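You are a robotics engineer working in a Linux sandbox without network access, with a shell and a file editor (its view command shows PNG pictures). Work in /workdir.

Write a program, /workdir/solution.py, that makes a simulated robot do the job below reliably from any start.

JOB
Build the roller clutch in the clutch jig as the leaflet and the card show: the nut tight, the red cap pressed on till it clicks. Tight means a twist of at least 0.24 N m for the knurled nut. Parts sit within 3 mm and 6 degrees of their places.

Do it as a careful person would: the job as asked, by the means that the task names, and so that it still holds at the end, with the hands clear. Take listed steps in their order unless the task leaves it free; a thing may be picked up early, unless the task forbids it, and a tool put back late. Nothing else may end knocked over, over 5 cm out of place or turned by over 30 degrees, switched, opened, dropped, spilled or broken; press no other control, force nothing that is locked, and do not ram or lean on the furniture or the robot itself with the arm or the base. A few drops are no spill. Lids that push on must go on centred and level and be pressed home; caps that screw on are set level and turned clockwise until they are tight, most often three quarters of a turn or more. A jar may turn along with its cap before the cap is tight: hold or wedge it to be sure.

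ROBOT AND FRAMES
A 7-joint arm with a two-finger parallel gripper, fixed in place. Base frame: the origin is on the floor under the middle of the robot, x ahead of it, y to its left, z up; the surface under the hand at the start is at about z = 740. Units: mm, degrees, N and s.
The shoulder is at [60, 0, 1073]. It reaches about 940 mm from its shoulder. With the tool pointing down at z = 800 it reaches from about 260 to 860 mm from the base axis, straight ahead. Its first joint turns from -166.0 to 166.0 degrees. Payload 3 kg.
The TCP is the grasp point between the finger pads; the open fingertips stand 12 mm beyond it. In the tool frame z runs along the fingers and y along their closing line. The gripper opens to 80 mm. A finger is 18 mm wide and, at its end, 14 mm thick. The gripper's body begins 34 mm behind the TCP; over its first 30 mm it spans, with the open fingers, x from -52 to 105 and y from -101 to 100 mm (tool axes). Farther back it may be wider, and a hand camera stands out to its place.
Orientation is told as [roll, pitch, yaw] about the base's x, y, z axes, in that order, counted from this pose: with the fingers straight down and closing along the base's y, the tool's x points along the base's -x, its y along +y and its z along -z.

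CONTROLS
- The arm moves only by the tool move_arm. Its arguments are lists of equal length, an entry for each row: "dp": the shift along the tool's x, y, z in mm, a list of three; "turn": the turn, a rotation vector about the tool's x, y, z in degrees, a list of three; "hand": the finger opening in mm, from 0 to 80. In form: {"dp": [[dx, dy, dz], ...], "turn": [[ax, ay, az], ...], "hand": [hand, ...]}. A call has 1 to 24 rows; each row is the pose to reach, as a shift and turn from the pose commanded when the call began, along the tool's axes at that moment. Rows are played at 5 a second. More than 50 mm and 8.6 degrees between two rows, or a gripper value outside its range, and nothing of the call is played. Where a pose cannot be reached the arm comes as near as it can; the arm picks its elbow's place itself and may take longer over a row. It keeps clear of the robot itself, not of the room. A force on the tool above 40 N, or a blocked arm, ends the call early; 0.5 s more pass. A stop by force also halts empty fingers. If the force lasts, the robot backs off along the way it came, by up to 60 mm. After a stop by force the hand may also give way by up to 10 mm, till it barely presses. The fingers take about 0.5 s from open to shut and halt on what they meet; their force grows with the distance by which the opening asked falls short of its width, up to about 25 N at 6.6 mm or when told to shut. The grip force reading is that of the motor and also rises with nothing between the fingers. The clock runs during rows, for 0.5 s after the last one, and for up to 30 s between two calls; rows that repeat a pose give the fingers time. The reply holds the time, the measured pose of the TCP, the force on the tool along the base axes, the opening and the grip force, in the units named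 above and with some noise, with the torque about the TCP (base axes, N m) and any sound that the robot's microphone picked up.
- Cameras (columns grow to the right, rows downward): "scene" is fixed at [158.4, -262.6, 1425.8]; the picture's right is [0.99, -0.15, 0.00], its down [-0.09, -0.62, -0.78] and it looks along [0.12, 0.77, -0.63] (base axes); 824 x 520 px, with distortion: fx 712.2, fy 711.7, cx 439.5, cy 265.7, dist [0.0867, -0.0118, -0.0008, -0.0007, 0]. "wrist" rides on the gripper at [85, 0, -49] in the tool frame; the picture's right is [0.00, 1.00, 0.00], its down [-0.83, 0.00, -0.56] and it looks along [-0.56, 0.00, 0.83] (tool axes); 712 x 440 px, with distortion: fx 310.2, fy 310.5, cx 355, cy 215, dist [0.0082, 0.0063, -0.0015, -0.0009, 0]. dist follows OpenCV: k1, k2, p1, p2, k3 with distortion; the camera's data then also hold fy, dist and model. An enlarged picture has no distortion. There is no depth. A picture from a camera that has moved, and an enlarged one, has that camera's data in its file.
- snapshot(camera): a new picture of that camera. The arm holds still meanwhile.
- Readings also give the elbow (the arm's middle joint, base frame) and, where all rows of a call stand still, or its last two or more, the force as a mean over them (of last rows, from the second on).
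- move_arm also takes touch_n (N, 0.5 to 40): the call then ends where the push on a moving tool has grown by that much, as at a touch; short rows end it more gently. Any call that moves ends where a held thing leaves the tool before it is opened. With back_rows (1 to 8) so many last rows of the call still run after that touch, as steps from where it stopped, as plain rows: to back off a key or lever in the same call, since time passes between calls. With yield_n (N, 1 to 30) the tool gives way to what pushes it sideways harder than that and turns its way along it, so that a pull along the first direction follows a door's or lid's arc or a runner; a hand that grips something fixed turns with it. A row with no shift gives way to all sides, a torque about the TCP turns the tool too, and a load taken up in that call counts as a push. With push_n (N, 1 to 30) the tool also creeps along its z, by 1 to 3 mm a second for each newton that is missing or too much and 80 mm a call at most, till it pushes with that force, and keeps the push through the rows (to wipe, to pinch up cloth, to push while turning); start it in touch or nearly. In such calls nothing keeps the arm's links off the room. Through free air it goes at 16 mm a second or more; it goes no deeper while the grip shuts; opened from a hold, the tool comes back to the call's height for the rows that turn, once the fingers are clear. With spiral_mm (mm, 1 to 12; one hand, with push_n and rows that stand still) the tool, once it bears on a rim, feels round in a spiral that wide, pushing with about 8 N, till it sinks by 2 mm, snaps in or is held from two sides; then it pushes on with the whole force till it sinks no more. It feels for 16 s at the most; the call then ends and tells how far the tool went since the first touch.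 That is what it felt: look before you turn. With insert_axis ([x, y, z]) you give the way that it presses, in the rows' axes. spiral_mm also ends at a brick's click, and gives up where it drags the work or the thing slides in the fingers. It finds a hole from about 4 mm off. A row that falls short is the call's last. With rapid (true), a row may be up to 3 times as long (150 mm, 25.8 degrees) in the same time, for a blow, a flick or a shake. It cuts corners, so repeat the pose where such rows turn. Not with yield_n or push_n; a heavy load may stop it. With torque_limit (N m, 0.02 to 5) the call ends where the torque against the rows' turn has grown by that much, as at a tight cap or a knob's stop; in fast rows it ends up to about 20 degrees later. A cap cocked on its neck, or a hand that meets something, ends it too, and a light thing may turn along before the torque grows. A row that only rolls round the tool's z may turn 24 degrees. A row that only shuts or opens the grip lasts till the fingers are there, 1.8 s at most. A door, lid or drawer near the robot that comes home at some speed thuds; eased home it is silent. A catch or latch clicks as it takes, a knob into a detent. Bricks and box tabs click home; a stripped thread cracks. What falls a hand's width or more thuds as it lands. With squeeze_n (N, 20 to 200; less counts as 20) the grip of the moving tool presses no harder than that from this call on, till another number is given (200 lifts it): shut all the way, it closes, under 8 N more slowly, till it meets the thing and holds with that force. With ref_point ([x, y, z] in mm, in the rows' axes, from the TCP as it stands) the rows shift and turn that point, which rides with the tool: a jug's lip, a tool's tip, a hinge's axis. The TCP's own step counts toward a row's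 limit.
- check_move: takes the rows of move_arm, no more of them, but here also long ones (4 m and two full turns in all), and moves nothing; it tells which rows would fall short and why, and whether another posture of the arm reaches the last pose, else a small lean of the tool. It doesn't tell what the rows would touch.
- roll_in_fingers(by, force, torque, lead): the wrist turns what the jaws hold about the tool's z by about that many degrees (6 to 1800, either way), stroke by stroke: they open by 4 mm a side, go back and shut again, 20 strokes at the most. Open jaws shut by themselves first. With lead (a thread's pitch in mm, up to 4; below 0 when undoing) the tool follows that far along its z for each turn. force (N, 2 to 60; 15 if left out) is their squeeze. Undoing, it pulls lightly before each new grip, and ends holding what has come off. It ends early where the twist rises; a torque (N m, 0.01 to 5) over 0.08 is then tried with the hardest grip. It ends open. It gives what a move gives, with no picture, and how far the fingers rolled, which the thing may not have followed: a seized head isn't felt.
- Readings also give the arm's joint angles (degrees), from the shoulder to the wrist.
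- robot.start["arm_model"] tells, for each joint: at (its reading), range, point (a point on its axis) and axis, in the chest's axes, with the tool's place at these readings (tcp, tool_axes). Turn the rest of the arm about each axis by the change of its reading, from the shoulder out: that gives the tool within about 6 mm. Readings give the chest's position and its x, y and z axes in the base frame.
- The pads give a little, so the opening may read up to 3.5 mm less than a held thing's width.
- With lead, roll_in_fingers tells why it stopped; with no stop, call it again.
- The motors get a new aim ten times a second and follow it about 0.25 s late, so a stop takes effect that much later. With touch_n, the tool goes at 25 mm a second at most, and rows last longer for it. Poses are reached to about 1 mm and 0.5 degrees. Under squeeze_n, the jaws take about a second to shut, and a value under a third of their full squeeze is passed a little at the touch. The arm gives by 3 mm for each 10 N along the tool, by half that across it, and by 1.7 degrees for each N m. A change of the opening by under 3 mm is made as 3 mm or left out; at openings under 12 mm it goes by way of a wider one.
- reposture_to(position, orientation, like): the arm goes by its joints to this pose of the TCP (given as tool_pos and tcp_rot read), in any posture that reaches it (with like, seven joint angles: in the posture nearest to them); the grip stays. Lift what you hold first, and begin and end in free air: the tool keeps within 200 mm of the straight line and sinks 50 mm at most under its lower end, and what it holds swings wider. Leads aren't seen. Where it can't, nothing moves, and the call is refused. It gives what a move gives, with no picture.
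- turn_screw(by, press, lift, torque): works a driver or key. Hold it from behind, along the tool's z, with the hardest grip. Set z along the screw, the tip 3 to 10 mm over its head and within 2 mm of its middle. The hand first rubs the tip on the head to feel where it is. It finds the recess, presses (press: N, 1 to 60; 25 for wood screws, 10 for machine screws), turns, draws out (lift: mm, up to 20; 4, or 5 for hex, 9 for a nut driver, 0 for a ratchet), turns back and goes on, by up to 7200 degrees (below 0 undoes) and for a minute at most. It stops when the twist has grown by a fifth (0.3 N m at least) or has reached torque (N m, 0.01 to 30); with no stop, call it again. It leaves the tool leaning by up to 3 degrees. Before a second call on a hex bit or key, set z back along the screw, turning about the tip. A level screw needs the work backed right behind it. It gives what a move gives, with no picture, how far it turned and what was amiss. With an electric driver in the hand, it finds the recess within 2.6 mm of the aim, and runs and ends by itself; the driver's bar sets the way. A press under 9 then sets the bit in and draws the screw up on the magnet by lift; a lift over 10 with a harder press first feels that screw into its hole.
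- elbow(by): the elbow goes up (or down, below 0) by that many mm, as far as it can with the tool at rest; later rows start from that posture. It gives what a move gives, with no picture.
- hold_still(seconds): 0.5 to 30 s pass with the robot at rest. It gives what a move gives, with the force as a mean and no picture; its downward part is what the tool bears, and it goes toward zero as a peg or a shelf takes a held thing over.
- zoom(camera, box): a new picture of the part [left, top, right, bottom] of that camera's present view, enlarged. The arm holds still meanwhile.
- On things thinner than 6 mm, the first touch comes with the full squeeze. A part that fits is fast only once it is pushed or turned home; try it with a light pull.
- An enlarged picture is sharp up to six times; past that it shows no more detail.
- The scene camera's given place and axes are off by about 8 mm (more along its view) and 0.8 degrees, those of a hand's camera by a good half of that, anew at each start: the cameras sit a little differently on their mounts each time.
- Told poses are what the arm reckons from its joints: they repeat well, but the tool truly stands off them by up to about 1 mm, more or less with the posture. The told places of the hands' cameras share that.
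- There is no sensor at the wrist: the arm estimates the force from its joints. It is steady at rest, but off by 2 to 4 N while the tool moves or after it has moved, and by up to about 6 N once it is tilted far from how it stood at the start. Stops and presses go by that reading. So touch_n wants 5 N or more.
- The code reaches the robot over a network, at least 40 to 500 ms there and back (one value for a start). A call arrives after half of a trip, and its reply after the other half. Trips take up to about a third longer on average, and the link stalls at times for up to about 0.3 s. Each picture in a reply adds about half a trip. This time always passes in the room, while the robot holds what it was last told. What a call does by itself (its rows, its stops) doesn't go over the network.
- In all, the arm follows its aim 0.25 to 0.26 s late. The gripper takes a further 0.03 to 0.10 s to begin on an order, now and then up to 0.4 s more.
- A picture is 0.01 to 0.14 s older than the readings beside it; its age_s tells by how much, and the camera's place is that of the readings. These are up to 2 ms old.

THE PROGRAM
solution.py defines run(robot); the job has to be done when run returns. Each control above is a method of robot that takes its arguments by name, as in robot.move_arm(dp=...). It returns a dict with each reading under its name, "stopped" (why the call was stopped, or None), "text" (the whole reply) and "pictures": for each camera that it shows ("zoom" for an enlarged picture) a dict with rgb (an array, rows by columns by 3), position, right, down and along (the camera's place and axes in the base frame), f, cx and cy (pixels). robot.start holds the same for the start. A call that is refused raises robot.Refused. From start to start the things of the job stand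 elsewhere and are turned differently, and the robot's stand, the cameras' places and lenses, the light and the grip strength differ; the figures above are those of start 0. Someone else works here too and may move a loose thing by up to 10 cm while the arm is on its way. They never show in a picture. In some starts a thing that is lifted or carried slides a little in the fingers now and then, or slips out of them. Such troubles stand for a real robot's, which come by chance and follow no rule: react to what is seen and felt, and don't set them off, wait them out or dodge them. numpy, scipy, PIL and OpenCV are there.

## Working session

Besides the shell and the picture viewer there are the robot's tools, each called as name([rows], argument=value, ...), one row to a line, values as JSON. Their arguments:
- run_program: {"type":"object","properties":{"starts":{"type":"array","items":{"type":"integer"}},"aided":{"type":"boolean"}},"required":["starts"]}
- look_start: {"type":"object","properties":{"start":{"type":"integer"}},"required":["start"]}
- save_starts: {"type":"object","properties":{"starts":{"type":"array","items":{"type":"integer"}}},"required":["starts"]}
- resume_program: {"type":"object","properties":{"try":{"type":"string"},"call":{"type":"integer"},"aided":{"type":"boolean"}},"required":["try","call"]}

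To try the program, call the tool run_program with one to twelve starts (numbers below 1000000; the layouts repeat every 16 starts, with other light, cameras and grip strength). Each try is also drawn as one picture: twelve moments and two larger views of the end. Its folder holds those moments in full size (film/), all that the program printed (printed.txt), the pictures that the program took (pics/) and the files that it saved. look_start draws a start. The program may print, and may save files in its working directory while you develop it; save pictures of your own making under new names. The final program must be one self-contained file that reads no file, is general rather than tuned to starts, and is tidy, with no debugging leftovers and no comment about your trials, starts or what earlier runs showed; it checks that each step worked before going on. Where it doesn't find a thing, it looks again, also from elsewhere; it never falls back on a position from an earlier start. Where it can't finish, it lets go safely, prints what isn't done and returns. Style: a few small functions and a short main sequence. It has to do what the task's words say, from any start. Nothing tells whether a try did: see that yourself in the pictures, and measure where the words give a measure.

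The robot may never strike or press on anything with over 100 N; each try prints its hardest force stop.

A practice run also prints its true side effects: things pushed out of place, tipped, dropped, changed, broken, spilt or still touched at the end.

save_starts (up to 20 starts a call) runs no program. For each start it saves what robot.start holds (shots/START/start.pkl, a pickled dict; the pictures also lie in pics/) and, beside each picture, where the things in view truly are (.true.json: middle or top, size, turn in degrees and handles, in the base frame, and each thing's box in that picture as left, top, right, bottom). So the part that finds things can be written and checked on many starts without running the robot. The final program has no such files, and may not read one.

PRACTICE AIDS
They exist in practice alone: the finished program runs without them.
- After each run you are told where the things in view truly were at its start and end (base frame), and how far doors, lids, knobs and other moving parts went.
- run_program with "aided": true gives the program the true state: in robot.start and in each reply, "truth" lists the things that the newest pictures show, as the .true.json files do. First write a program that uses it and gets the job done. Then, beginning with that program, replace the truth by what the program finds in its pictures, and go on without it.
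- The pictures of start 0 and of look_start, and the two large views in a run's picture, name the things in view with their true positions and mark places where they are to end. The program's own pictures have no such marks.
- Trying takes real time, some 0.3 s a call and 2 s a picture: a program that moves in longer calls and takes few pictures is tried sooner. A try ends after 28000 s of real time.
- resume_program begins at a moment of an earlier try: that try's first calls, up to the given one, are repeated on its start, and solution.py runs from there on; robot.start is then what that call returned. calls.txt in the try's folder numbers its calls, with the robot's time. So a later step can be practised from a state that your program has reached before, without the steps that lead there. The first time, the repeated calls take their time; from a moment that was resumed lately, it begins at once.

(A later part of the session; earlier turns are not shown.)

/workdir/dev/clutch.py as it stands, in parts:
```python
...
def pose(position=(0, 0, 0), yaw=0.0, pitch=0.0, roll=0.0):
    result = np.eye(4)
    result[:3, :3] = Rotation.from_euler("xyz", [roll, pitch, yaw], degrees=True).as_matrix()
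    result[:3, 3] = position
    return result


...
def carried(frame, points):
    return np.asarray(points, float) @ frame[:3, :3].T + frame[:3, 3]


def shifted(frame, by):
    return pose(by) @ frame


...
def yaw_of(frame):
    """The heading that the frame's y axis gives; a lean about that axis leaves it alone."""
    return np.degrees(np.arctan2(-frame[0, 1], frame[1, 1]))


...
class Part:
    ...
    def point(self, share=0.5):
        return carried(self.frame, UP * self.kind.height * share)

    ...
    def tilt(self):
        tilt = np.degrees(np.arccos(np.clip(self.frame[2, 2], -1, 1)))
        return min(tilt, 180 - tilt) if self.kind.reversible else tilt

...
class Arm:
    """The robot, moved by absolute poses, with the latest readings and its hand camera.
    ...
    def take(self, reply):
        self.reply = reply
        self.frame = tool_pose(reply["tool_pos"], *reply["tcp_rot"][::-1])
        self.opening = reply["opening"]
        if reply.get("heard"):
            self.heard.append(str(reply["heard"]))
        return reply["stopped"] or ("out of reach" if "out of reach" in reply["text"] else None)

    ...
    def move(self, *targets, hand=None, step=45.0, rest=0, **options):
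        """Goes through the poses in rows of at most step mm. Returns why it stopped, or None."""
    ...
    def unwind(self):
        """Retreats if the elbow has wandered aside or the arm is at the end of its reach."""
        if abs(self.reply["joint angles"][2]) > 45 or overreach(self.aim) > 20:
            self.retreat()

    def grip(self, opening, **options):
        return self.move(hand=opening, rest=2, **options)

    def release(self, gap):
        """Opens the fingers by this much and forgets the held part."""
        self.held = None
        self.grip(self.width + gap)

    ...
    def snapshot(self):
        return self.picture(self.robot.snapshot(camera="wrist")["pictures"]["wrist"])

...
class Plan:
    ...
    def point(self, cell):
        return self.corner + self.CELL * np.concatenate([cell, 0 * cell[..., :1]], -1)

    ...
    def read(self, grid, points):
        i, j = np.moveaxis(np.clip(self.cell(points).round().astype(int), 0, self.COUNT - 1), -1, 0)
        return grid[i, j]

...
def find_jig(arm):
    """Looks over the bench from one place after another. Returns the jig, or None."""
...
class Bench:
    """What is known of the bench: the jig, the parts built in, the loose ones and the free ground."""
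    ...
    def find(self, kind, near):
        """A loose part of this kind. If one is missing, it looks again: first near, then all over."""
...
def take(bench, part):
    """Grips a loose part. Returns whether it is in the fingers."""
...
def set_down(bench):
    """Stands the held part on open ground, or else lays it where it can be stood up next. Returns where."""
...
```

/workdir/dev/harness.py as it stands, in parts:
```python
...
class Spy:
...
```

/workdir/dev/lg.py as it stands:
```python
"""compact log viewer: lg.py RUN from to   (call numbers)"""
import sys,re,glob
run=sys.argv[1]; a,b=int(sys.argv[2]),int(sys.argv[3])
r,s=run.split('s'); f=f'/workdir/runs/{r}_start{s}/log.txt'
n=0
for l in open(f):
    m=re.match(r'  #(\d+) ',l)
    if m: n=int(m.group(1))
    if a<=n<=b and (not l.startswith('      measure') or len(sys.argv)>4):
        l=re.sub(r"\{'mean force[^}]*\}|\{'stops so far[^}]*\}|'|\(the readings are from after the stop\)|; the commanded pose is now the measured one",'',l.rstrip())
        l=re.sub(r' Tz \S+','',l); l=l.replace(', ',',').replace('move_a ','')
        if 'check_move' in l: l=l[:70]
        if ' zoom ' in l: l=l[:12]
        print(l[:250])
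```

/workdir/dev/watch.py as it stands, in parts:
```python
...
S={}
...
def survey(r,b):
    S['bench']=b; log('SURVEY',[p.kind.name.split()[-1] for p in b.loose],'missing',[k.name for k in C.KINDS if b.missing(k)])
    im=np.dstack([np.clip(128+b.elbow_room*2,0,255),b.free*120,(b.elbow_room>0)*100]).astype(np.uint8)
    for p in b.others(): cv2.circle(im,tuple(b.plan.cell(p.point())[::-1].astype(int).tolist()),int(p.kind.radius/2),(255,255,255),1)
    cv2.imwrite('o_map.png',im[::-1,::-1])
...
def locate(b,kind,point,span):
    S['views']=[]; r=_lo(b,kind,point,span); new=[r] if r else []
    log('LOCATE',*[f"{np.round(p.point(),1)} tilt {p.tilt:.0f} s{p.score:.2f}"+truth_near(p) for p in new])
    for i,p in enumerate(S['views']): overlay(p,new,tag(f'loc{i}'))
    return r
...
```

run_program(starts=[70,71,72,73,74,75,76,77,78,79,80,81], aided=true)

```text
start 70: the program ran to its end; ended at 652 s after 354 calls; force stops 0; side effects: none; picture: runs/035_start70/film.png
truly, at the start (base frame, mm): clutch shaft middle [296.0, 435.0, 780.0], turned 129.0 degrees; bronze bush middle [420.0, 319.0, 744.0], turned -119.0 degrees; clutch drum middle [279.0, 806.0, 755.0], turned -72.0 degrees; cam star middle [119.0, 727.0, 750.0], turned 169.0 degrees; rubber spring middle [583.0, 466.0, 750.0], turned -43.0 degrees; steel roller middle [422.0, 420.0, 750.0], turned -68.0 degrees; rubber spring middle [505.0, 313.0, 750.0], turned -127.0 degrees; steel roller middle [622.0, 606.0, 750.0], turned -47.0 degrees; rubber spring middle [553.0, 547.0, 750.0], turned 104.0 degrees; steel roller middle [470.0, 413.0, 750.0], turned 141.0 degrees; rubber spring middle [632.0, 459.0, 750.0], turned -4.0 degrees; steel roller middle [543.0, 453.0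, 750.0], turned -71.0 degrees; clutch cover middle [419.0, 742.0, 746.0], turned 126.0 degrees; knurled nut middle [367.0, 578.0, 745.0], turned -171.0 degrees; thread cap middle [540.0, 391.0, 747.0], turned -76.0 degrees
truly, at the end (base frame, mm): clutch drum middle [444.0, 550.0, 788.0], turned 139.0 degrees; cam star middle [444.0, 549.0, 789.0], turned 132.0 degrees; rubber spring middle [430.0, 524.0, 788.0], turned -27.0 degrees; steel roller middle [460.0, 527.0, 788.0], turned -10.0 degrees; steel roller middle [421.0, 533.0, 788.0], turned 157.0 degrees; clutch cover middle [444.0, 550.0, 805.0], turned -27.0 degrees; knurled nut middle [443.0, 549.0, 817.0], turned 100.0 degrees; thread cap middle [443.0, 549.0, 831.0], turned -61.0 degrees; clutch leaflet middle [663.0, 769.0, 873.0], turned -45.0 degrees
The clutch is built: the nut is tight and the cap has clicked.

start 71: the program ran to its end; ended at 702 s after 365 calls; force stops 0; side effects: none; picture: runs/035_start71/film.png
truly, at the start (base frame, mm): clutch shaft middle [389.0, 314.0, 780.0], turned -45.0 degrees; bronze bush middle [409.0, 153.0, 744.0], turned 8.0 degrees; clutch drum middle [640.0, 298.0, 755.0], turned -79.0 degrees; cam star middle [511.0, 392.0, 750.0], turned 0.0 degrees; rubber spring middle [604.0, -149.0, 750.0], turned -53.0 degrees; steel roller middle [545.0, -114.0, 750.0], turned 93.0 degrees; rubber spring middle [545.0, 293.0, 750.0], turned -148.0 degrees; steel roller middle [672.0, -161.0, 750.0], turned -38.0 degrees; rubber spring middle [671.0, 10.0, 750.0], turned -137.0 degrees; steel roller middle [473.0, 163.0, 750.0], turned -177.0 degrees; rubber spring middle [635.0, -83.0, 750.0], turned -153.0 degrees; steel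 roller middle [616.0, 32.0, 750.0], turned 93.0 degrees; clutch cover middle [467.0, -57.0, 746.0], turned 22.0 degrees; knurled nut middle [677.0, 121.0, 745.0], turned -176.0 degrees; thread cap middle [631.0, 119.0, 747.0], turned -1.0 degrees; grey plug middle [369.0, 588.0, 747.0], turned -90.0 degrees
truly, at the end (base frame, mm): clutch drum middle [552.0, 126.0, 788.0], turned -97.0 degrees; clutch cover middle [552.0, 125.0, 805.0], turned 48.0 degrees; knurled nut middle [552.0, 125.0, 817.0], turned 153.0 degrees; thread cap middle [552.0, 125.0, 832.0], turned -153.0 degrees; clutch leaflet middle [852.0, 82.0, 873.0], turned -88.0 degrees
The clutch is built: the nut is tight and the cap has clicked.

start 72: the program ran to its end; ended at 970 s after 402 calls; force stops 0; side effects: none; picture: runs/035_start72/film.png
truly, at the start (base frame, mm): clutch shaft middle [349.0, 335.0, 780.0], turned -51.0 degrees; bronze bush middle [500.0, -16.0, 744.0], turned -56.0 degrees; clutch drum middle [454.0, 420.0, 755.0], turned 76.0 degrees; cam star middle [376.0, 156.0, 750.0], turned 3.0 degrees; rubber spring middle [407.0, 305.0, 750.0], turned 107.0 degrees; steel roller middle [535.0, 269.0, 750.0], turned -126.0 degrees; rubber spring middle [546.0, -98.0, 750.0], turned -117.0 degrees; steel roller middle [579.0, -43.0, 750.0], turned -180.0 degrees; rubber spring middle [342.0, 222.0, 750.0], turned 109.0 degrees; steel roller middle [361.0, 98.0, 750.0], turned 86.0 degrees; rubber spring middle [474.0, -161.0, 750.0], turned -63.0 degrees; steel roller middle [434.0, 68.0, 750.0], turned -45.0 degrees; clutch cover middle [628.0, 231.0, 746.0], turned -146.0 degrees; knurled nut middle [369.0, 50.0, 745.0], turned -90.0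 degrees; thread cap middle [319.0, -141.0, 747.0], turned -1.0 degrees
truly, at the end (base frame, mm): clutch drum middle [502.0, 124.0, 788.0], turned 48.0 degrees; cam star middle [502.0, 125.0, 789.0], turned -2.0 degrees; steel roller middle [474.0, 129.0, 788.0], turned 47.0 degrees; clutch cover middle [502.0, 125.0, 805.0], turned -148.0 degrees; knurled nut middle [502.0, 125.0, 817.0], turned -106.0 degrees; thread cap middle [502.0, 125.0, 832.0], turned 59.0 degrees; clutch leaflet middle [815.0, 115.0, 873.0], turned -94.0 degrees; clutch card middle [730.0, 471.0, 829.0], turned -75.0 degrees
The clutch is built: the nut is tight and the cap has clicked.

start 73: the program ran to its end; ended at 722 s after 347 calls; force stops 0; side effects: none; picture: runs/035_start73/film.png
truly, at the start (base frame, mm): clutch shaft middle [29.0, 557.0, 780.0], turned 165.0 degrees; bronze bush middle [158.0, 496.0, 744.0], turned 58.0 degrees; clutch drum middle [94.0, 829.0, 755.0], turned 132.0 degrees; cam star middle [131.0, 711.0, 750.0], turned 46.0 degrees; rubber spring middle [424.0, 337.0, 750.0], turned 114.0 degrees; steel roller middle [157.0, 427.0, 750.0], turned -35.0 degrees; rubber spring middle [359.0, 615.0, 750.0], turned -130.0 degrees; steel roller middle [328.0, 484.0, 750.0], turned -46.0 degrees; rubber spring middle [433.0, 515.0, 750.0], turned -92.0 degrees; steel roller middle [290.0, 660.0, 750.0], turned 86.0 degrees; rubber spring middle [245.0, 514.0, 750.0], turned 180.0 degrees; steel roller middle [359.0, 546.0, 750.0], turned -22.0 degrees; clutch cover middle [232.0, 784.0, 746.0], turned -134.0 degrees; knurled nut middle [305.0, 397.0, 745.0], turned 109.0 degrees; thread cap middle [332.0, 578.0, 747.0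], turned 158.0 degrees
truly, at the end (base frame, mm): clutch drum middle [231.0, 620.0, 788.0], turned 83.0 degrees; cam star middle [232.0, 620.0, 789.0], turned -47.0 degrees; rubber spring middle [216.0, 595.0, 788.0], turned -101.0 degrees; steel roller middle [248.0, 596.0, 788.0], turned -21.0 degrees; rubber spring middle [258.0, 606.0, 788.0], turned -152.0 degrees; steel roller middle [207.0, 604.0, 788.0], turned -53.0 degrees; clutch cover middle [231.0, 620.0, 805.0], turned -136.0 degrees; knurled nut middle [231.0, 620.0, 817.0], turned 110.0 degrees; thread cap middle [232.0, 620.0, 832.0], turned 108.0 degrees; clutch leaflet middle [464.0, 825.0, 873.0], turned -48.0 degrees; clutch card middle [154.0, 1010.0, 829.0], turned -65.0 degrees
The clutch is built: the nut is tight and the cap has clicked.

start 74: the program ran to its end; ended at 337 s after 190 calls; force stops 0; side effects: none; picture: runs/035_start74/film.png
truly, at the start (base frame, mm): clutch shaft middle [234.0, 563.0, 780.0], turned 50.0 degrees; bronze bush middle [87.0, 471.0, 744.0], turned -4.0 degrees; clutch drum middle [238.0, 768.0, 755.0], turned 31.0 degrees; cam star middle [97.0, 583.0, 750.0], turned -146.0 degrees; rubber spring middle [503.0, 567.0, 750.0], turned 156.0 degrees; steel roller middle [493.0, 402.0, 750.0], turned -93.0 degrees; rubber spring middle [452.0, 520.0, 750.0], turned -127.0 degrees; steel roller middle [403.0, 479.0, 750.0], turned -159.0 degrees; rubber spring middle [146.0, 526.0, 750.0], turned -15.0 degrees; steel roller middle [283.0, 371.0, 750.0], turned 45.0 degrees; rubber spring middle [531.0, 330.0, 750.0], turned 169.0 degrees; steel roller middle [429.0, 419.0, 750.0], turned 127.0 degrees; clutch cover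 middle [220.0, 414.0, 746.0], turned -93.0 degrees; knurled nut middle [450.0, 305.0, 745.0], turned -19.0 degrees; thread cap middle [570.0, 450.0, 747.0], turned -29.0 degrees; clutch leaflet middle [549.0, 706.0, 873.0], turned -47.0 degrees
truly, at the end (base frame, mm): clutch shaft middle [337.0, 515.0, 790.0], turned 45.0 degrees; clutch drum middle [337.0, 515.0, 788.0], turned -43.0 degrees; cam star middle [337.0, 515.0, 789.0], turned 135.0 degrees; rubber spring middle [503.0, 567.0, 750.0], turned 156.0 degrees; steel roller middle [493.0, 402.0, 750.0], turned -93.0 degrees; rubber spring middle [452.0, 520.0, 750.0], turned -127.0 degrees; steel roller middle [403.0, 479.0, 750.0], turned -159.0 degrees; rubber spring middle [146.0, 526.0, 750.0], turned -15.0 degrees; steel roller middle [283.0, 371.0, 750.0], turned 45.0 degrees; rubber spring middle [360.0, 530.0, 785.0], turned -136.0 degrees; steel roller middle [429.0, 419.0, 750.0], turned 127.0 degrees; clutch cover middle [220.0, 414.0, 746.0], turned -93.0 degrees; knurled nut middle [450.0, 305.0, 745.0], turned -19.0 degrees; thread cap middle [570.0, 450.0, 747.0], turned -29.0 degrees
Not done: a place is out of reach. Not built in: rubber spring, rubber spring, rubber spring, rubber spring, steel roller, steel roller, steel roller, steel roller, clutch cover, knurled nut, thread cap.

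start 75: the program ran to its end; ended at 639 s after 344 calls; force stops 0; side effects: none; picture: runs/035_start75/film.png
truly, at the start (base frame, mm): clutch shaft middle [328.0, 695.0, 780.0], turned 13.0 degrees; bronze bush middle [50.0, 710.0, 744.0], turned 72.0 degrees; clutch drum middle [169.0, 780.0, 755.0], turned 32.0 degrees; cam star middle [191.0, 378.0, 750.0], turned 133.0 degrees; rubber spring middle [95.0, 540.0, 750.0], turned -22.0 degrees; steel roller middle [395.0, 582.0, 750.0], turned -120.0 degrees; rubber spring middle [432.0, 445.0, 750.0], turned 38.0 degrees; steel roller middle [399.0, 509.0, 750.0], turned 133.0 degrees; rubber spring middle [311.0, 636.0, 750.0], turned -143.0 degrees; steel roller middle [381.0, 622.0, 750.0], turned 169.0 degrees; rubber spring middle [442.0, 331.0, 750.0], turned 120.0 degrees; steel roller middle [504.0, 508.0, 750.0], turned -134.0 degrees; clutch cover middle [183.0, 600.0, 746.0], turned -66.0 degrees; knurled nut middle [161.0, 467.0, 745.0], turned 134.0 degrees; thread cap middle [533.0, 406.0, 747.0], turned -135.0 degrees
truly, at the end (base frame, mm): clutch drum middle [302.0, 550.0, 788.0], turned -31.0 degrees; clutch cover middle [302.0, 549.0, 805.0], turned -112.0 degrees; knurled nut middle [302.0, 549.0, 817.0], turned 106.0 degrees; thread cap middle [302.0, 549.0, 831.0], turned -121.0 degrees; clutch leaflet middle [518.0, 768.0, 873.0], turned -44.0 degrees
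The clutch is built: the nut is tight and the cap has clicked.

start 76: the program ran to its end; ended at 795 s after 438 calls; force stops 0; side effects: none; picture: runs/035_start76/film.png
truly, at the start (base frame, mm): clutch shaft middle [235.0, 407.0, 780.0], turned -110.0 degrees; bronze bush middle [56.0, 729.0, 744.0], turned 167.0 degrees; clutch drum middle [359.0, 725.0, 755.0], turned -129.0 degrees; cam star middle [140.0, 614.0, 750.0], turned -137.0 degrees; rubber spring middle [438.0, 601.0, 750.0], turned -101.0 degrees; steel roller middle [316.0, 484.0, 750.0], turned 26.0 degrees; rubber spring middle [387.0, 475.0, 750.0], turned 65.0 degrees; steel roller middle [403.0, 243.0, 750.0], turned 81.0 degrees; rubber spring middle [498.0, 467.0, 750.0], turned 67.0 degrees; steel roller middle [317.0, 659.0, 750.0], turned 27.0 degrees; rubber spring middle [384.0, 407.0, 750.0], turned 171.0 degrees; steel roller middle [449.0, 677.0, 750.0], turned -159.0 degrees; clutch cover middle [558.0, 525.0, 746.0], turned 20.0 degrees; knurled nut middle [361.0, 343.0, 745.0], turned -152.0 degrees; thread cap middle [256.0, 500.0, 747.0], turned -96.0 degrees
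truly, at the end (base frame, mm): clutch drum middle [373.0, 550.0, 788.0], turned 97.0 degrees; clutch cover middle [373.0, 550.0, 805.0], turned 34.0 degrees; knurled nut middle [373.0, 549.0, 817.0], turned -151.0 degrees; thread cap middle [373.0, 549.0, 831.0], turned -111.0 degrees; clutch leaflet middle [625.0, 732.0, 873.0], turned -50.0 degrees
event: the bronze bush slipped out of the fingers
The clutch is built: the nut is tight and the cap has clicked.

start 77: the program ran to its end; ended at 768 s after 385 calls; force stops 0; side effects: none; picture: runs/035_start77/film.png
truly, at the start (base frame, mm): clutch shaft middle [345.0, 543.0, 780.0], turned -56.0 degrees; bronze bush middle [6.0, 590.0, 744.0], turned 52.0 degrees; clutch drum middle [115.0, 688.0, 755.0], turned -91.0 degrees; cam star middle [225.0, 807.0, 750.0], turned -37.0 degrees; rubber spring middle [107.0, 485.0, 750.0], turned -123.0 degrees; steel roller middle [462.0, 591.0, 750.0], turned -96.0 degrees; rubber spring middle [86.0, 561.0, 750.0], turned -19.0 degrees; steel roller middle [143.0, 557.0, 750.0], turned -178.0 degrees; rubber spring middle [445.0, 538.0, 750.0], turned 60.0 degrees; steel roller middle [291.0, 651.0, 750.0], turned -72.0 degrees; rubber spring middle [498.0, 463.0, 750.0], turned 89.0 degrees; steel roller middle [244.0, 666.0, 750.0], turned 156.0 degrees; clutch cover middle [361.0, 332.0, 746.0], turned 12.0 degrees; knurled nut middle [533.0, 581.0, 745.0], turned 60.0 degrees; thread cap middle [189.0, 441.0, 747.0], turned 48.0 degrees
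truly, at the end (base frame, mm): clutch drum middle [267.0, 585.0, 788.0], turned -119.0 degrees; cam star middle [267.0, 585.0, 789.0], turned -135.0 degrees; rubber spring middle [294.0, 571.0, 788.0], turned -78.0 degrees; steel roller middle [245.0, 568.0, 788.0], turned -177.0 degrees; rubber spring middle [254.0, 559.0, 788.0], turned 76.0 degrees; steel roller middle [285.0, 561.0, 788.0], turned 140.0 degrees; clutch cover middle [267.0, 585.0, 805.0], turned 42.0 degrees; knurled nut middle [267.0, 585.0, 817.0], turned 78.0 degrees; thread cap middle [267.0, 585.0, 832.0], turned 47.0 degrees; clutch leaflet middle [542.0, 770.0, 873.0], turned -43.0 degrees; clutch card middle [156.0, 978.0, 829.0], turned -48.0 degrees
event: the clutch drum slipped out of the fingers
The clutch is built: the nut is tight and the cap has clicked.

start 78: the program ran to its end; ended at 874 s after 447 calls; force stops 0; side effects: none; picture: runs/035_start78/film.png
truly, at the start (base frame, mm): clutch shaft middle [33.0, 653.0, 780.0], turned -35.0 degrees; bronze bush middle [101.0, 527.0, 744.0], turned 139.0 degrees; clutch drum middle [269.0, 332.0, 755.0], turned -128.0 degrees; cam star middle [189.0, 606.0, 750.0], turned 63.0 degrees; rubber spring middle [446.0, 231.0, 750.0], turned -134.0 degrees; steel roller middle [357.0, 265.0, 750.0], turned -32.0 degrees; rubber spring middle [294.0, 253.0, 750.0], turned 116.0 degrees; steel roller middle [356.0, 631.0, 750.0], turned 94.0 degrees; rubber spring middle [382.0, 592.0, 750.0], turned -73.0 degrees; steel roller middle [366.0, 373.0, 750.0], turned -53.0 degrees; rubber spring middle [372.0, 538.0, 750.0], turned -148.0 degrees; steel roller middle [485.0, 332.0, 750.0], turned -152.0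 degrees; clutch cover middle [410.0, 429.0, 746.0], turned 42.0 degrees; knurled nut middle [512.0, 467.0, 745.0], turned 63.0 degrees; thread cap middle [298.0, 205.0, 747.0], turned -85.0 degrees
truly, at the end (base frame, mm): clutch drum middle [302.0, 478.0, 788.0], turned -128.0 degrees; steel roller middle [319.0, 455.0, 788.0], turned -25.0 degrees; clutch cover middle [302.0, 478.0, 805.0], turned 82.0 degrees; knurled nut middle [302.0, 479.0, 817.0], turned 64.0 degrees; thread cap middle [302.0, 478.0, 832.0], turned -66.0 degrees; clutch leaflet middle [552.0, 658.0, 873.0], turned -49.0 degrees; clutch card middle [339.0, 895.0, 829.0], turned -53.0 degrees
event: the clutch drum slipped out of the fingers
The clutch is built: the nut is tight and the cap has clicked.

start 79: the program ran to its end; ended at 693 s after 372 calls; force stops 0; side effects: none; picture: runs/035_start79/film.png
truly, at the start (base frame, mm): clutch shaft middle [161.0, 517.0, 780.0], turned 57.0 degrees; bronze bush middle [270.0, 322.0, 744.0], turned 154.0 degrees; clutch drum middle [102.0, 752.0, 755.0], turned 83.0 degrees; cam star middle [18.0, 610.0, 750.0], turned 156.0 degrees; rubber spring middle [383.0, 385.0, 750.0], turned 54.0 degrees; steel roller middle [390.0, 718.0, 750.0], turned -171.0 degrees; rubber spring middle [208.0, 548.0, 750.0], turned 70.0 degrees; steel roller middle [480.0, 279.0, 750.0], turned -31.0 degrees; rubber spring middle [355.0, 476.0, 750.0], turned 168.0 degrees; steel roller middle [140.0, 412.0, 750.0], turned 158.0 degrees; rubber spring middle [450.0, 568.0, 750.0], turned 97.0 degrees; steel roller middle [215.0, 492.0, 750.0], turned -133.0 degrees; clutch cover middle [480.0, 413.0, 746.0], turned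 -165.0 degrees; knurled nut middle [385.0, 446.0, 745.0], turned -51.0 degrees; thread cap middle [571.0, 485.0, 747.0], turned 25.0 degrees; grey plug middle [-155.0, 747.0, 747.0], turned -45.0 degrees
truly, at the end (base frame, mm): clutch drum middle [302.0, 549.0, 788.0], turned 67.0 degrees; cam star middle [302.0, 550.0, 789.0], turned 133.0 degrees; steel roller middle [280.0, 533.0, 788.0], turned -7.0 degrees; rubber spring middle [288.0, 523.0, 788.0], turned 83.0 degrees; steel roller middle [320.0, 526.0, 788.0], turned -103.0 degrees; clutch cover middle [303.0, 549.0, 805.0], turned -153.0 degrees; knurled nut middle [302.0, 549.0, 817.0], turned -82.0 degrees; thread cap middle [302.0, 549.0, 831.0], turned 39.0 degrees; clutch leaflet middle [556.0, 740.0, 873.0], turned -45.0 degrees; clutch card middle [235.0, 877.0, 829.0], turned -50.0 degrees
The clutch is built: the nut is tight and the cap has clicked.

start 80: the program ran to its end; ended at 679 s after 344 calls; force stops 0; side effects: none; picture: runs/035_start80/film.png
truly, at the start (base frame, mm): clutch shaft middle [298.0, 643.0, 780.0], turned -70.0 degrees; bronze bush middle [333.0, 444.0, 744.0], turned -131.0 degrees; clutch drum middle [83.0, 576.0, 755.0], turned 132.0 degrees; cam star middle [72.0, 732.0, 750.0], turned 7.0 degrees; rubber spring middle [373.0, 621.0, 750.0], turned 81.0 degrees; steel roller middle [360.0, 397.0, 750.0], turned -53.0 degrees; rubber spring middle [51.0, 445.0, 750.0], turned -104.0 degrees; steel roller middle [412.0, 373.0, 750.0], turned -90.0 degrees; rubber spring middle [336.0, 261.0, 750.0], turned -22.0 degrees; steel roller middle [397.0, 195.0, 750.0], turned -89.0 degrees; rubber spring middle [397.0, 243.0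, 750.0], turned -163.0 degrees; steel roller middle [212.0, 370.0, 750.0], turned 84.0 degrees; clutch cover middle [474.0, 435.0, 746.0], turned 82.0 degrees; knurled nut middle [219.0, 427.0, 745.0], turned 121.0 degrees; thread cap middle [391.0, 539.0, 747.0], turned -135.0 degrees
truly, at the end (base frame, mm): clutch drum middle [267.0, 515.0, 788.0], turned 116.0 degrees; steel roller middle [243.0, 498.0, 788.0], turned 69.0 degrees; clutch cover middle [267.0, 514.0, 805.0], turned 111.0 degrees; knurled nut middle [267.0, 514.0, 817.0], turned 152.0 degrees; thread cap middle [267.0, 514.0, 832.0], turned -119.0 degrees; clutch leaflet middle [507.0, 720.0, 873.0], turned -49.0 degrees; clutch card middle [176.0, 831.0, 829.0], turned -45.0 degrees
The clutch is built: the nut is tight and the cap has clicked.

start 81: the program ran to its end; ended at 665 s after 370 calls; force stops 0; side effects: none; picture: runs/035_start81/film.png
truly, at the start (base frame, mm): clutch shaft middle [236.0, 447.0, 780.0], turned -157.0 degrees; bronze bush middle [396.0, 637.0, 744.0], turned 156.0 degrees; clutch drum middle [-33.0, 764.0, 755.0], turned 92.0 degrees; cam star middle [176.0, 714.0, 750.0], turned -96.0 degrees; rubber spring middle [362.0, 540.0, 750.0], turned 96.0 degrees; steel roller middle [325.0, 350.0, 750.0], turned -110.0 degrees; rubber spring middle [270.0, 341.0, 750.0], turned 122.0 degrees; steel roller middle [545.0, 369.0, 750.0], turned 52.0 degrees; rubber spring middle [259.0, 685.0, 750.0], turned 52.0 degrees; steel roller middle [338.0, 401.0, 750.0], turned 125.0 degrees; rubber spring middle [206.0, 368.0, 750.0], turned -75.0 degrees; steel roller middle [416.0, 432.0, 750.0], turned 169.0 degrees; clutch cover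 middle [94.0, 597.0, 746.0], turned 177.0 degrees; knurled nut middle [279.0, 738.0, 745.0], turned 6.0 degrees; thread cap middle [333.0, 477.0, 747.0], turned -159.0 degrees; clutch leaflet middle [477.0, 793.0, 873.0], turned -46.0 degrees
truly, at the end (base frame, mm): clutch drum middle [266.0, 585.0, 788.0], turned 76.0 degrees; rubber spring middle [251.0, 559.0, 788.0], turned 155.0 degrees; steel roller middle [242.0, 570.0, 788.0], turned -173.0 degrees; clutch cover middle [267.0, 585.0, 805.0], turned 157.0 degrees; knurled nut middle [267.0, 585.0, 817.0], turned 7.0 degrees; thread cap middle [267.0, 585.0, 831.0], turned -159.0 degrees; clutch leaflet middle [477.0, 793.0, 873.0], turned -46.0 degrees; clutch card middle [171.0, 950.0, 829.0], turned -53.0 degrees
event: the clutch cover slipped out of the fingers
The clutch is built: the nut is tight and the cap has clicked.
```

```bash
cd /workdir; python3 dev/lg.py 035s74 100 142 | cut -c1-230; ls runs/035_start74/o_*
```

```text
  #100 t151.8 {n: 13,d: [60.8,203.0,102.5],h: 80.0} -> [97.0,583.5,839.5] [0.0,0.2,124.0] F [-2.6,0.4,2.0] op 80.0 0.2 j3 14.5
  #101 zoom 
SIGHT True cam star [ 97.08 583.41 740.75] ypr [33.78 -0.   -0.  ] s0.87 | T [97.0,583.0,750.0] y-146.0 t0 z[740.0,759.0]
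  #102 t154.1 {n: 3,d: [-0.1,-0.0,57.0],h: 53.0} -> [96.9,583.3,782.8] [-0.1,0.2,124.0] F [0.6,0.4,0.6] op 53.0 0.1 j3 12.5
  #103 zoom 
SIGHT True cam star [ 96.91 583.51 740.75] ypr [33.7 -0.  -0. ] s0.87 | T [97.0,583.0,750.0] y-146.0 t0 z[740.0,759.0]
  #104 t156.5 {n: 4,d: [-0.3,0.0,18.1],h: 53.0,touch_n: 8} -> [97.3,583.7,764.9] [-0.1,0.2,124.0] F [-0.1,-0.7,1.5] op 53.0 0.2 j3 11.7
  #105 t157.9 {n: 2,d: [0.0,0.0,0.0],h: 0.0,squeeze_n: 200.0} -> [97.1,583.6,764.9] [0.1,0.2,123.9] F [-0.4,-0.4,1.6] op 40.9 36.9 j3 11.9  
TAKE True cam star [ 96.87 583.61 740.63] ypr [33.78 -0.   -0.  ] s0.87 held cam star [-0.22 -0.   24.26] ypr [180.   0. 180.] s0.00
  #106 check_move {n: 9,d: [190.7,-161.3,-61.8],h: 0.0} every row is i
EASIEST [336.94 514.78 826.45] twist -17 lean 0 room [ 10.98 132.14 188.07] strain 0.3 cost 60.0
RELEASE 0
  #107 t163.0 {n: 20,d: [178.8,-151.2,-107.8],h: 0.0} -> [321.4,518.9,871.8] [0.2,-0.1,49.9] F [-1.3,0.1,-3.5] op 40.9 37.4 j3 -0.7
  #108 t164.4 {n: 3,d: [-6.4,-14.2,0.0],h: 0.0} -> [336.7,515.0,872.4] [0.1,-0.2,45.1] F [-2.3,1.8,-2.1] op 40.9 37.1 j3 -1.8  
  #109 zoom 
REVIEW clutch jig [337.17 514.47 741.39] ypr [-44.94  -0.    -0.  ] s0.00
  #110 zoom 
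INHAND None cam star [0. 0. 0.] ypr [0. 0. 0.] s0.00 | T [336.0,515.0,857.0] y135.0 t0 z[847.0,867.0]
  #111 t166.6 {n: 2,d: [-0.1,-0.1,11.1],h: 0.0} -> [336.6,515.1,861.7] [0.1,-0.2,45.1] F [-1.8,0.8,-2.9] op 40.9 37.1 j3 -1.7
  #112 t169.4 {n: 10,d: [0.0,-0.1,45.0],h: 0.0,touch_n: 7} -> [337.2,514.8,822.0] [0.1,-0.2,45.1] F [-2.3,-0.7,-2.9] op 40.9 36.8 j3 -1.3 stopped in row 10: the force on the tool changed by as much as was asked; the commanded pose
  #113 t170.7 {n: 3,d: [-1.0,-0.0,-2.4],h: 0.0} -> [337.4,515.5,824.7] [0.1,-0.2,45.2] F [-1.5,-0.9,-3.1] op 40.9 36.4 j3 -1.3
  #114 t172.3 {n: 4,d: [-0.0,0.0,8.1],h: 0.0,touch_n: 10} -> [337.5,515.3,816.3] [0.1,-0.2,45.1] F [-2.2,0.1,-1.2] op 40.9 37.3 j3 -1.2
LOWER True off [ 0.42  0.47 -0.06]
  #115 t173.7 {n: 2,d: [-0.0,0.0,0.0],h: 47.0} -> [337.6,515.6,816.8] [0.1,-0.2,44.6] F [-2.2,0.7,0.6] op 46.9 0.1 j3 -1.3  
  #116 t175.4 {n: 5,d: [0.0,-0.0,-125.0],h: 47.0} -> [337.3,515.6,941.7] [0.1,-0.2,44.7] F [-0.4,0.6,-0.2] op 46.9 0.1 j3 -0.7
  #117 t176.7 {n: 2,d: [0.0,0.0,0.0],h: 80.0} -> [337.2,515.7,941.8] [0.1,-0.2,44.6] F [-0.8,0.4,0.1] op 80.0 0.0 j3 -0.7  
  #118 zoom 
REVIEW clutch jig [336.92 514.26 741.92] ypr [-44.95  -0.    -0.  ] s0.00
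INSPECT True cam star [-0.73  0.97 38.17] ypr [89.95  0.    0.  ] s0.64 | T [337.0,515.0,789.0] y135.0 t0 z[779.0,799.0]
  #119 check_move {n: 9,d: [-5.9,-267.4,175.6],h: 80.0} every row is i
EASIEST [530.84 330.46 765.75] twist -20 lean 0 room [39.4  24.08 47.68] strain 0.4 cost 0.0
  #120 t182.0 {n: 13,d: [-5.9,-267.4,100.6],h: 80.0} -> [530.6,330.0,840.9] [0.0,0.1,14.9] F [-2.0,0.0,0.9] op 80.0 0.0 j3 -11.7
  #121 zoom 
SIGHT True rubber spring [530.85 330.66 740.75] ypr [-0.  0. -0.] s0.73 | T [531.0,330.0,750.0] y169.0 t0 z[740.0,760.0]
  #122 t184.0 {n: 3,d: [-0.1,0.2,57.0],h: 24.0} -> [530.4,330.6,784.1] [0.1,0.1,14.9] F [-1.5,0.5,1.1] op 24.3 0.0 j3 -9.4
  #123 zoom 
SIGHT True rubber spring [530.45 330.59 740.75] ypr [ 0. -0. -0.] s0.73 | T [531.0,330.0,750.0] y169.0 t0 z[740.0,760.0]
  #124 t186.1 {n: 4,d: [-0.3,0.0,18.6],h: 24.0,touch_n: 8} -> [531.1,330.0,765.7] [0.1,0.0,14.9] F [-2.3,1.6,0.9] op 24.3 0.1 j3 -8.6
  #125 t187.8 {n: 2,d: [0.0,0.0,0.0],h: 0.0,squeeze_n: 25} -> [530.9,330.1,765.7] [0.1,0.0,14.9] F [-1.5,0.5,0.1] op 10.3 24.2 j3 -8.7  
TAKE True rubber spring [531.11 330.75 740.15] ypr [-0.  0. -0.] s0.73 held rubber spring [-0.37  0.   25.55] ypr [180.   0. 180.] s0.00
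  #126 check_move {n: 9,d: [120.1,249.6,-61.5],h: 0.0} every row is in
EASIEST [350.48 540.74 826.65] twist -2 lean 0 room [ 10.73 108.81 159.56] strain 0.0 cost 60.0
RELEASE 15
  #127 t193.1 {n: 20,d: [120.1,249.6,-95.6],h: 0.0} -> [350.7,540.8,861.2] [0.0,0.0,59.6] F [-1.9,-0.6,-1.0] op 10.3 23.6 j3 1.0
  #128 t194.3 {n: 2,d: [-0.0,0.0,15.0],h: 0.0} -> [350.7,540.8,846.2] [0.0,0.0,60.1] F [-1.9,-0.3,1.4] op 10.3 24.2 j3 1.2
  #129 zoom 
REVIEW clutch jig [337.14 514.43 741.61] ypr [-44.92  -0.    -0.  ] s0.00
  #130 zoom 
INHAND None rubber spring [0. 0. 0.] ypr [0. 0. 0.] s0.00 | T [351.0,540.0,831.0] y-146.0 t1 z[821.0,841.0]
  #131 t196.6 {n: 2,d: [-0.2,-0.1,11.4],h: 0.0} -> [350.5,540.9,834.6] [0.0,0.0,60.1] F [-1.9,-0.2,0.4] op 10.3 24.0 j3 1.2
  #132 t198.2 {n: 4,d: [-0.0,-0.0,18.1],h: 0.0,touch_n: 7} -> [350.7,540.8,816.3] [0.0,0.0,60.1] F [-1.2,0.4,1.4] op 10.3 24.2 j3 1.3
LOWER True off [ 0.02 -0.12 -0.03]
  #133 t199.3 {n: 2,d: [-0.0,-0.0,0.0],h: 18.0} -> [350.7,540.7,816.3] [0.0,0.0,60.1] F [-1.2,0.4,1.4] op 18.2 0.1 j3 1.3  
  #134 t200.8 {n: 4,d: [0.0,-0.0,-98.1],h: 18.0} -> [350.1,540.2,914.3] [0.0,0.0,60.1] F [-1.6,-0.8,0.4] op 18.2 0.0 j3 2.2
  #135 t202.4 {n: 2,d: [-0.0,0.0,0.0],h: 80.0} -> [350.2,540.3,914.1] [0.0,0.0,60.1] F [-2.5,-0.2,0.9] op 79.8 0.1 j3 2.2  
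  #136 zoom 
REVIEW clutch jig [337.29 514.51 741.84] ypr [-44.96  -0.    -0.  ] s0.00
INSPECT False rubber spring [-9.28 28.51 36.95] ypr [104.99   0.     0.  ] s0.16 | T [360.0,530.0,785.0] y-136.0 t82 z[777.0,793.0]
  #137 t205.7 {n: 5,d: [0.0,-0.0,-195.6],h: 80.0} -> [350.3,540.9,1109.7] [0.0,0.0,60.1] F [-1.9,0.9,-0.2] op 79.8 0.1 j3 4.0
  #138 t208.4 {n: 10,d: [-0.5,-0.0,-0.0],h: 80.0} -> [351.2,541.6,1110.3] [0.0,24.1,61.9] F [-0.8,0.2,0.7] op 79.8 0.1 j3 1.3  
  #139 snapshot {camera: wrist}
  #140 zoom 
IDENT [ 85.33 928.57 740.75] 7.1 thread cap [570.48 450.05 740.75] ypr [ 0. -0.  0.] s0.84 | T [570.0,450.0,747.0] y-29.0 t0 z[740.0,753.0]
  #141 zoom 
IDENT [ 97.33 940.57 740.75] 6.8 None
  #142 zoom 
IDENT [ 53.33 962.57 740.75] 7.5 None
runs/035_start74/o_0055_hand.png
runs/035_start74/o_0061_built.png
runs/035_start74/o_0073_hand.png
runs/035_start74/o_0079_built.png
runs/035_start74/o_0092_hand.png
runs/035_start74/o_0098_built.png
runs/035_start74/o_0110_hand.png
runs/035_start74/o_0118_built.png
runs/035_start74/o_0130_hand.png
runs/035_start74/o_0136_built.png
runs/035_start74/o_0165_loc0.png
runs/035_start74/o_0165_loc1.png
runs/035_start74/o_0165_loc2.png
runs/035_start74/o_0185_loc0.png
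runs/035_start74/o_0185_loc1.png
runs/035_start74/o_0185_loc2.png
runs/035_start74/o_map.png
```

```bash
cd /workdir; grep -h "INHAND None rubber" runs/03[45]_*/log.txt runs/02[6-9]_*/log.txt | grep -o " t[0-9]* " | sort | uniq -c; grep -h "INHAND None steel" runs/03[45]_*/log.txt | grep -o " t[0-9]* " | sort | uniq -c; echo; grep -H "INHAND" runs/0[23]*/log.txt | grep -v -E "\[ ?-?0\. +-?0\. +-?0\.\] ypr" | cut -c6-150 | tail -30; python3 -c "import mujoco" ; for r in 034_start58 026_start10 029_start10 030_start10 027_start26; do grep -m1 -A6 "INHAND None rubber" runs/$r/log.txt | grep -E "INHAND|touch" | cut -c1-170; done
```

```text
     62  t0 
     48  t1 
      1  t178 
     33  t2 
     11  t3 
      1  t4 
      1  t5 
     43  t0 
     38  t1 
      8  t2 
      3  t3 

023_start9/log.txt:INHAND True clutch drum [ 2.17 -0.02 -4.46] ypr [-0.   -0.7   0.48] s0.00 | T [230.0, 620.0, 860.0] y86.0 t3 z[842.0, 879.0]
023_start9/log.txt:INHAND True steel roller [ 0.    0.15 -3.59] ypr [ 0.   -0.14 -0.74] s0.00 | T [208.0, 604.0, 826.0] y-40.0 t0 z[816.0, 836.0]
024_start10/log.txt:INHAND True bronze bush [-1.79  0.03  0.24] ypr [ 0.    2.64 -0.93] s0.00 | T [337.0, 515.0, 851.0] y-51.0 t0 z[847.0, 856.0]
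024_start10/log.txt:INHAND True clutch drum [ 1.    0.12 -2.15] ypr [-0.   -0.46  0.53] s0.00 | T [337.0, 514.0, 860.0] y-2.0 t1 z[844.0, 877.0]
025_start10/log.txt:INHAND True clutch drum [ 0.09  0.26 -2.01] ypr [0.   0.04 0.91] s0.00 | T [336.0, 515.0, 861.0] y-42.0 t2 z[844.0, 877.0]
025_start11/log.txt:INHAND True rubber spring [ 8.13  0.03 -3.76] ypr [-0.   -3.18 -0.95] s0.00 | T [276.0, 563.0, 829.0] y34.0 t1 z[819.0, 840.0
025_start11/log.txt:INHAND True steel roller [ 7.09  0.01 -4.01] ypr [ 0.01 -3.48 -1.29] s0.00 | T [285.0, 572.0, 830.0] y-176.0 t1 z[820.0, 840.
025_start11/log.txt:INHAND True steel roller [-7.2  -0.06  4.91] ypr [ 0.    3.42 -0.55] s0.00 | T [289.0, 563.0, 830.0] y-176.0 t4 z[820.0, 841.
026_start12/log.txt:INHAND None clutch drum [-0.01 -0.01 -1.74] ypr [0. 0. 0.] s0.00 | T [373.0, 550.0, 861.0] y170.0 t1 z[844.0, 877.0]
026_start13/log.txt:INHAND None thread cap [-0.    0.01  2.23] ypr [-0.  0. -0.] s0.00 | T [267.0, 584.0, 856.0] y47.0 t1 z[849.0, 863.0]
026_start14/log.txt:INHAND None cam star [ 0.02  0.03 -5.52] ypr [-0.  0. -0.] s0.00 | T [302.0, 478.0, 852.0] y45.0 t1 z[841.0, 862.0]
026_start14/log.txt:INHAND None steel roller [ 0.    0.   -2.09] ypr [ 0.  0. -0.] s0.00 | T [286.0, 502.0, 828.0] y27.0 t0 z[818.0, 838.0]
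027_start25/log.txt:INHAND None clutch drum [-0.    0.01 -2.13] ypr [-0.  0.  0.] s0.00 | T [229.0, 618.0, 861.0] y84.0 t1 z[845.0, 877.0]
027_start37/log.txt:INHAND None thread cap [-0.    0.    1.56] ypr [ 0.  0. -0.] s0.00 | T [502.0, 225.0, 856.0] y71.0 t2 z[849.0, 863.0]
034_start60/log.txt:INHAND None clutch drum [-0.02 -0.02 -4.57] ypr [ 0.  0. -0.] s0.00 | T [372.0, 549.0, 858.0] y173.0 t0 z[843.0, 874.0]
034_start60/log.txt:INHAND None knurled nut [ 0.    0.01 -4.11] ypr [-0.  0. -0.] s0.00 | T [372.0, 549.0, 849.0] y-136.0 t0 z[843.0, 854.0]
034_start60/log.txt:INHAND None thread cap [0.01 0.   2.41] ypr [-0.  0. -0.] s0.00 | T [372.0, 549.0, 857.0] y-110.0 t1 z[850.0, 864.0]
034_start64/log.txt:INHAND None thread cap [0.   0.01 2.61] ypr [ 0.  0. -0.] s0.00 | T [267.0, 514.0, 857.0] y-119.0 t0 z[850.0, 864.0]
034_start67/log.txt:INHAND None steel roller [-0.    0.01 -2.85] ypr [-0.  0.  0.] s0.00 | T [425.0, 490.0, 826.0] y92.0 t1 z[816.0, 837.0]
034_start67/log.txt:INHAND None thread cap [ 0.01 -0.    1.56] ypr [-0.  0. -0.] s0.00 | T [409.0, 513.0, 857.0] y92.0 t3 z[849.0, 864.0]
034_start68/log.txt:INHAND None thread cap [-0.   -0.    1.52] ypr [ 0.  0. -0.] s0.00 | T [552.0, 126.0, 855.0] y-80.0 t0 z[848.0, 862.0]
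035_start71/log.txt:INHAND None clutch drum [ 0.   -0.01 -1.75] ypr [-0.  0.  0.] s0.00 | T [552.0, 127.0, 861.0] y-95.0 t1 z[845.0, 877.0]
035_start72/log.txt:INHAND None thread cap [-0.01 -0.    3.08] ypr [-0.  0. -0.] s0.00 | T [501.0, 125.0, 857.0] y59.0 t4 z[850.0, 865.0]
035_start75/log.txt:INHAND None thread cap [ 0.   -0.    2.02] ypr [-0.  0.  0.] s0.00 | T [303.0, 549.0, 857.0] y-121.0 t1 z[850.0, 864.0]
035_start76/log.txt:INHAND None cam star [-0.   -0.01 -2.74] ypr [0. 0. 0.] s0.00 | T [373.0, 549.0, 855.0] y-135.0 t0 z[845.0, 865.0]
035_start76/log.txt:INHAND None thread cap [ 0.   -0.    1.79] ypr [0. 0. 0.] s0.00 | T [374.0, 549.0, 857.0] y-111.0 t0 z[850.0, 863.0]
035_start77/log.txt:INHAND None clutch drum [ 0.01 -0.01 -3.48] ypr [ 0.  0. -0.] s0.00 | T [267.0, 585.0, 858.0] y-120.0 t0 z[843.0, 874.0]
035_start77/log.txt:INHAND None rubber spring [ 0.    0.01 -1.9 ] ypr [-0.  0. -0.] s0.00 | T [293.0, 572.0, 828.0] y-79.0 t0 z[818.0, 838.0]
035_start78/log.txt:INHAND None rubber spring [-0.01 -0.01  3.02] ypr [-0.  0. -0.] s0.00 | T [318.0, 504.0, 833.0] y-131.0 t178 z[822.0, 843.0]
035_start78/log.txt:INHAND None thread cap [ 0.   -0.    2.59] ypr [-0.  0. -0.] s0.00 | T [302.0, 478.0, 857.0] y-66.0 t0 z[850.0, 864.0]
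INHAND None rubber spring [0. 0. 0.] ypr [0. 0. 0.] s0.00 | T [351.0, 540.0, 829.0] y-147.0 t0 z[819.0, 840.0]
  #131 t221.3 move_a {'n': 4, 'd': [0.0, -0.0, 17.6], 'h': 0.0, 'touch_n': 7} -> [350.7, 541.1, 816.5] [0.0, 0.0, 60.0] F [0.1, -1.0, 1.5] Tz 0.02 op 10.1 22.4 j3 7.8  
INHAND None rubber spring [0. 0. 0.] ypr [0. 0. 0.] s0.00 | T [350.0, 541.0, 829.0] y-146.0 t0 z[819.0, 839.0]
  #132 t191.4 move_a {'n': 4, 'd': [0.0, 0.0, 17.1], 'h': 0.0, 'touch_n': 7} -> [350.5, 542.2, 817.8] [-0.1, 0.1, 60.9] F [-0.5, -0.4, -0.3] Tz -0.09 op 10.0 20.7 j3 -7.8
INHAND None rubber spring [0. 0. 0.] ypr [0. 0. 0.] s0.00 | T [350.0, 540.0, 830.0] y-146.0 t1 z[820.0, 840.0]
  #135 t211.1 move_a {'n': 4, 'd': [0.0, 0.0, 17.0], 'h': 0.0, 'touch_n': 7} -> [350.3, 539.3, 816.0] [0.2, -0.1, 60.1] F [4.0, -0.4, 2.1] Tz 0.03 op 10.4 22.3 j3 18.7  grep: runs/029_start10/log.txt: No such file or directory
grep: runs/030_start10/log.txt: No such file or directory
```

```bash
cd /workdir
cat > dev/dropx.py <<'E'
from watch import *
import itertools,json
CONDS=[(h,t,ax) for h in (9.5,13.5,18) for t,ax in ((0,'r'),(3,'r'),(6,'r'),(4,'p'))]
CFG=dict(n=48,conds=CONDS)
def springs(r): return [t for t in r['truth'] if t['name']=='rubber spring']
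def run(robot):
    rng=S['rng']=np.random.default_rng(int(time.time()*1000)%100000); S['done']=set(); S['spy']=spy=Spy(robot); t0=time.time()
    arm=C.Arm(spy); jig=C.find_jig(arm); b=C.Bench(arm,jig); b.survey(); out=open('drops.jsonl','a',buffering=1)
    conds=CFG['conds']; k=rng.integers(len(conds)); n=0; near=jig.point()
    while n<CFG['n'] and time.time()-t0<1200:
        try:
            part=b.find(C.SPRING,near); arm.unwind(); b.loose.remove(part); near=part.point()
            if not C.take(b,part): continue
            if not part.standing: near=C.set_down(b); continue
            h,t,ax=conds[(k+n)%len(conds)][:3]; ex=conds[(k+n)%len(conds)][3:]; sg=rng.choice([-1,1]); yaw=C.yaw_of(arm.aim)
            foot=C.pose(part.point(0),yaw); tilt=C.pose(roll=sg*t) if ax=='r' else C.pose(pitch=sg*t)
            rel=np.linalg.inv(foot)@arm.aim
            arm.move(C.shifted(arm.aim,C.UP*40),step=25)
            arm.move(C.shifted(foot@tilt@rel,C.UP*h),rest=1)
            arm.release(ex[0] if ex else 6); arm.move(C.shifted(arm.aim,C.UP*60),hand=None); arm.grip(80)
            r=spy.snapshot(camera='wrist'); T=min(springs(r),key=lambda T:np.linalg.norm(np.array(T['centre'])-near))
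            d=C.carried(np.linalg.inv(foot),T['centre'])[:2]; lean=tilt[:2,2]/(np.linalg.norm(tilt[:2,2])+1e-9)
            out.write(json.dumps(dict(h=h,t=t,ax=ax,ex=ex,tilt=T['tilt'],d=d.round(1).tolist(),along=round(float(d@lean),1)))+'\n'); n+=1
            near=np.array(T['centre'],float)
            if min(T['tilt'],180-T['tilt'])<5: b.loose.append(C.Part(C.SPRING,C.pose(near*(1,1,0)+C.UP*b.table)))
            elif len([p for p in b.loose if p.kind is C.SPRING])>0: b.loose.insert(0,C.Part(C.CAP,C.pose(near*(1,1,0)+C.UP*b.table))); 
            if not any(p.kind is C.SPRING for p in b.loose):
                b.loose=[p for p in b.loose if not(p.kind is C.CAP and p.score==0)]
                p=b.locate(C.SPRING,near,18)
                if p: b.loose.append(p)
        except C.Dropped: near=arm.frame[:3,3]
        except C.Unfinished as e: print(e); break
    print(n,'drops')
E
cat > solution.py <<'E'
import sys; sys.path.insert(0,'/workdir/dev')
from dropx import run, CFG
E
python3 - <<'E'
import re
s=open('/workdir/dev/dropx.py').read()
s=s.replace("part=b.find(C.SPRING,near); arm.unwind()","part=([p for p in b.loose if p.kind is C.SPRING] or [None])[-1] or b.find(C.SPRING,near); arm.unwind()")
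open('/workdir/dev/dropx.py','w').write(s)
E
```

```text
(no output)
```

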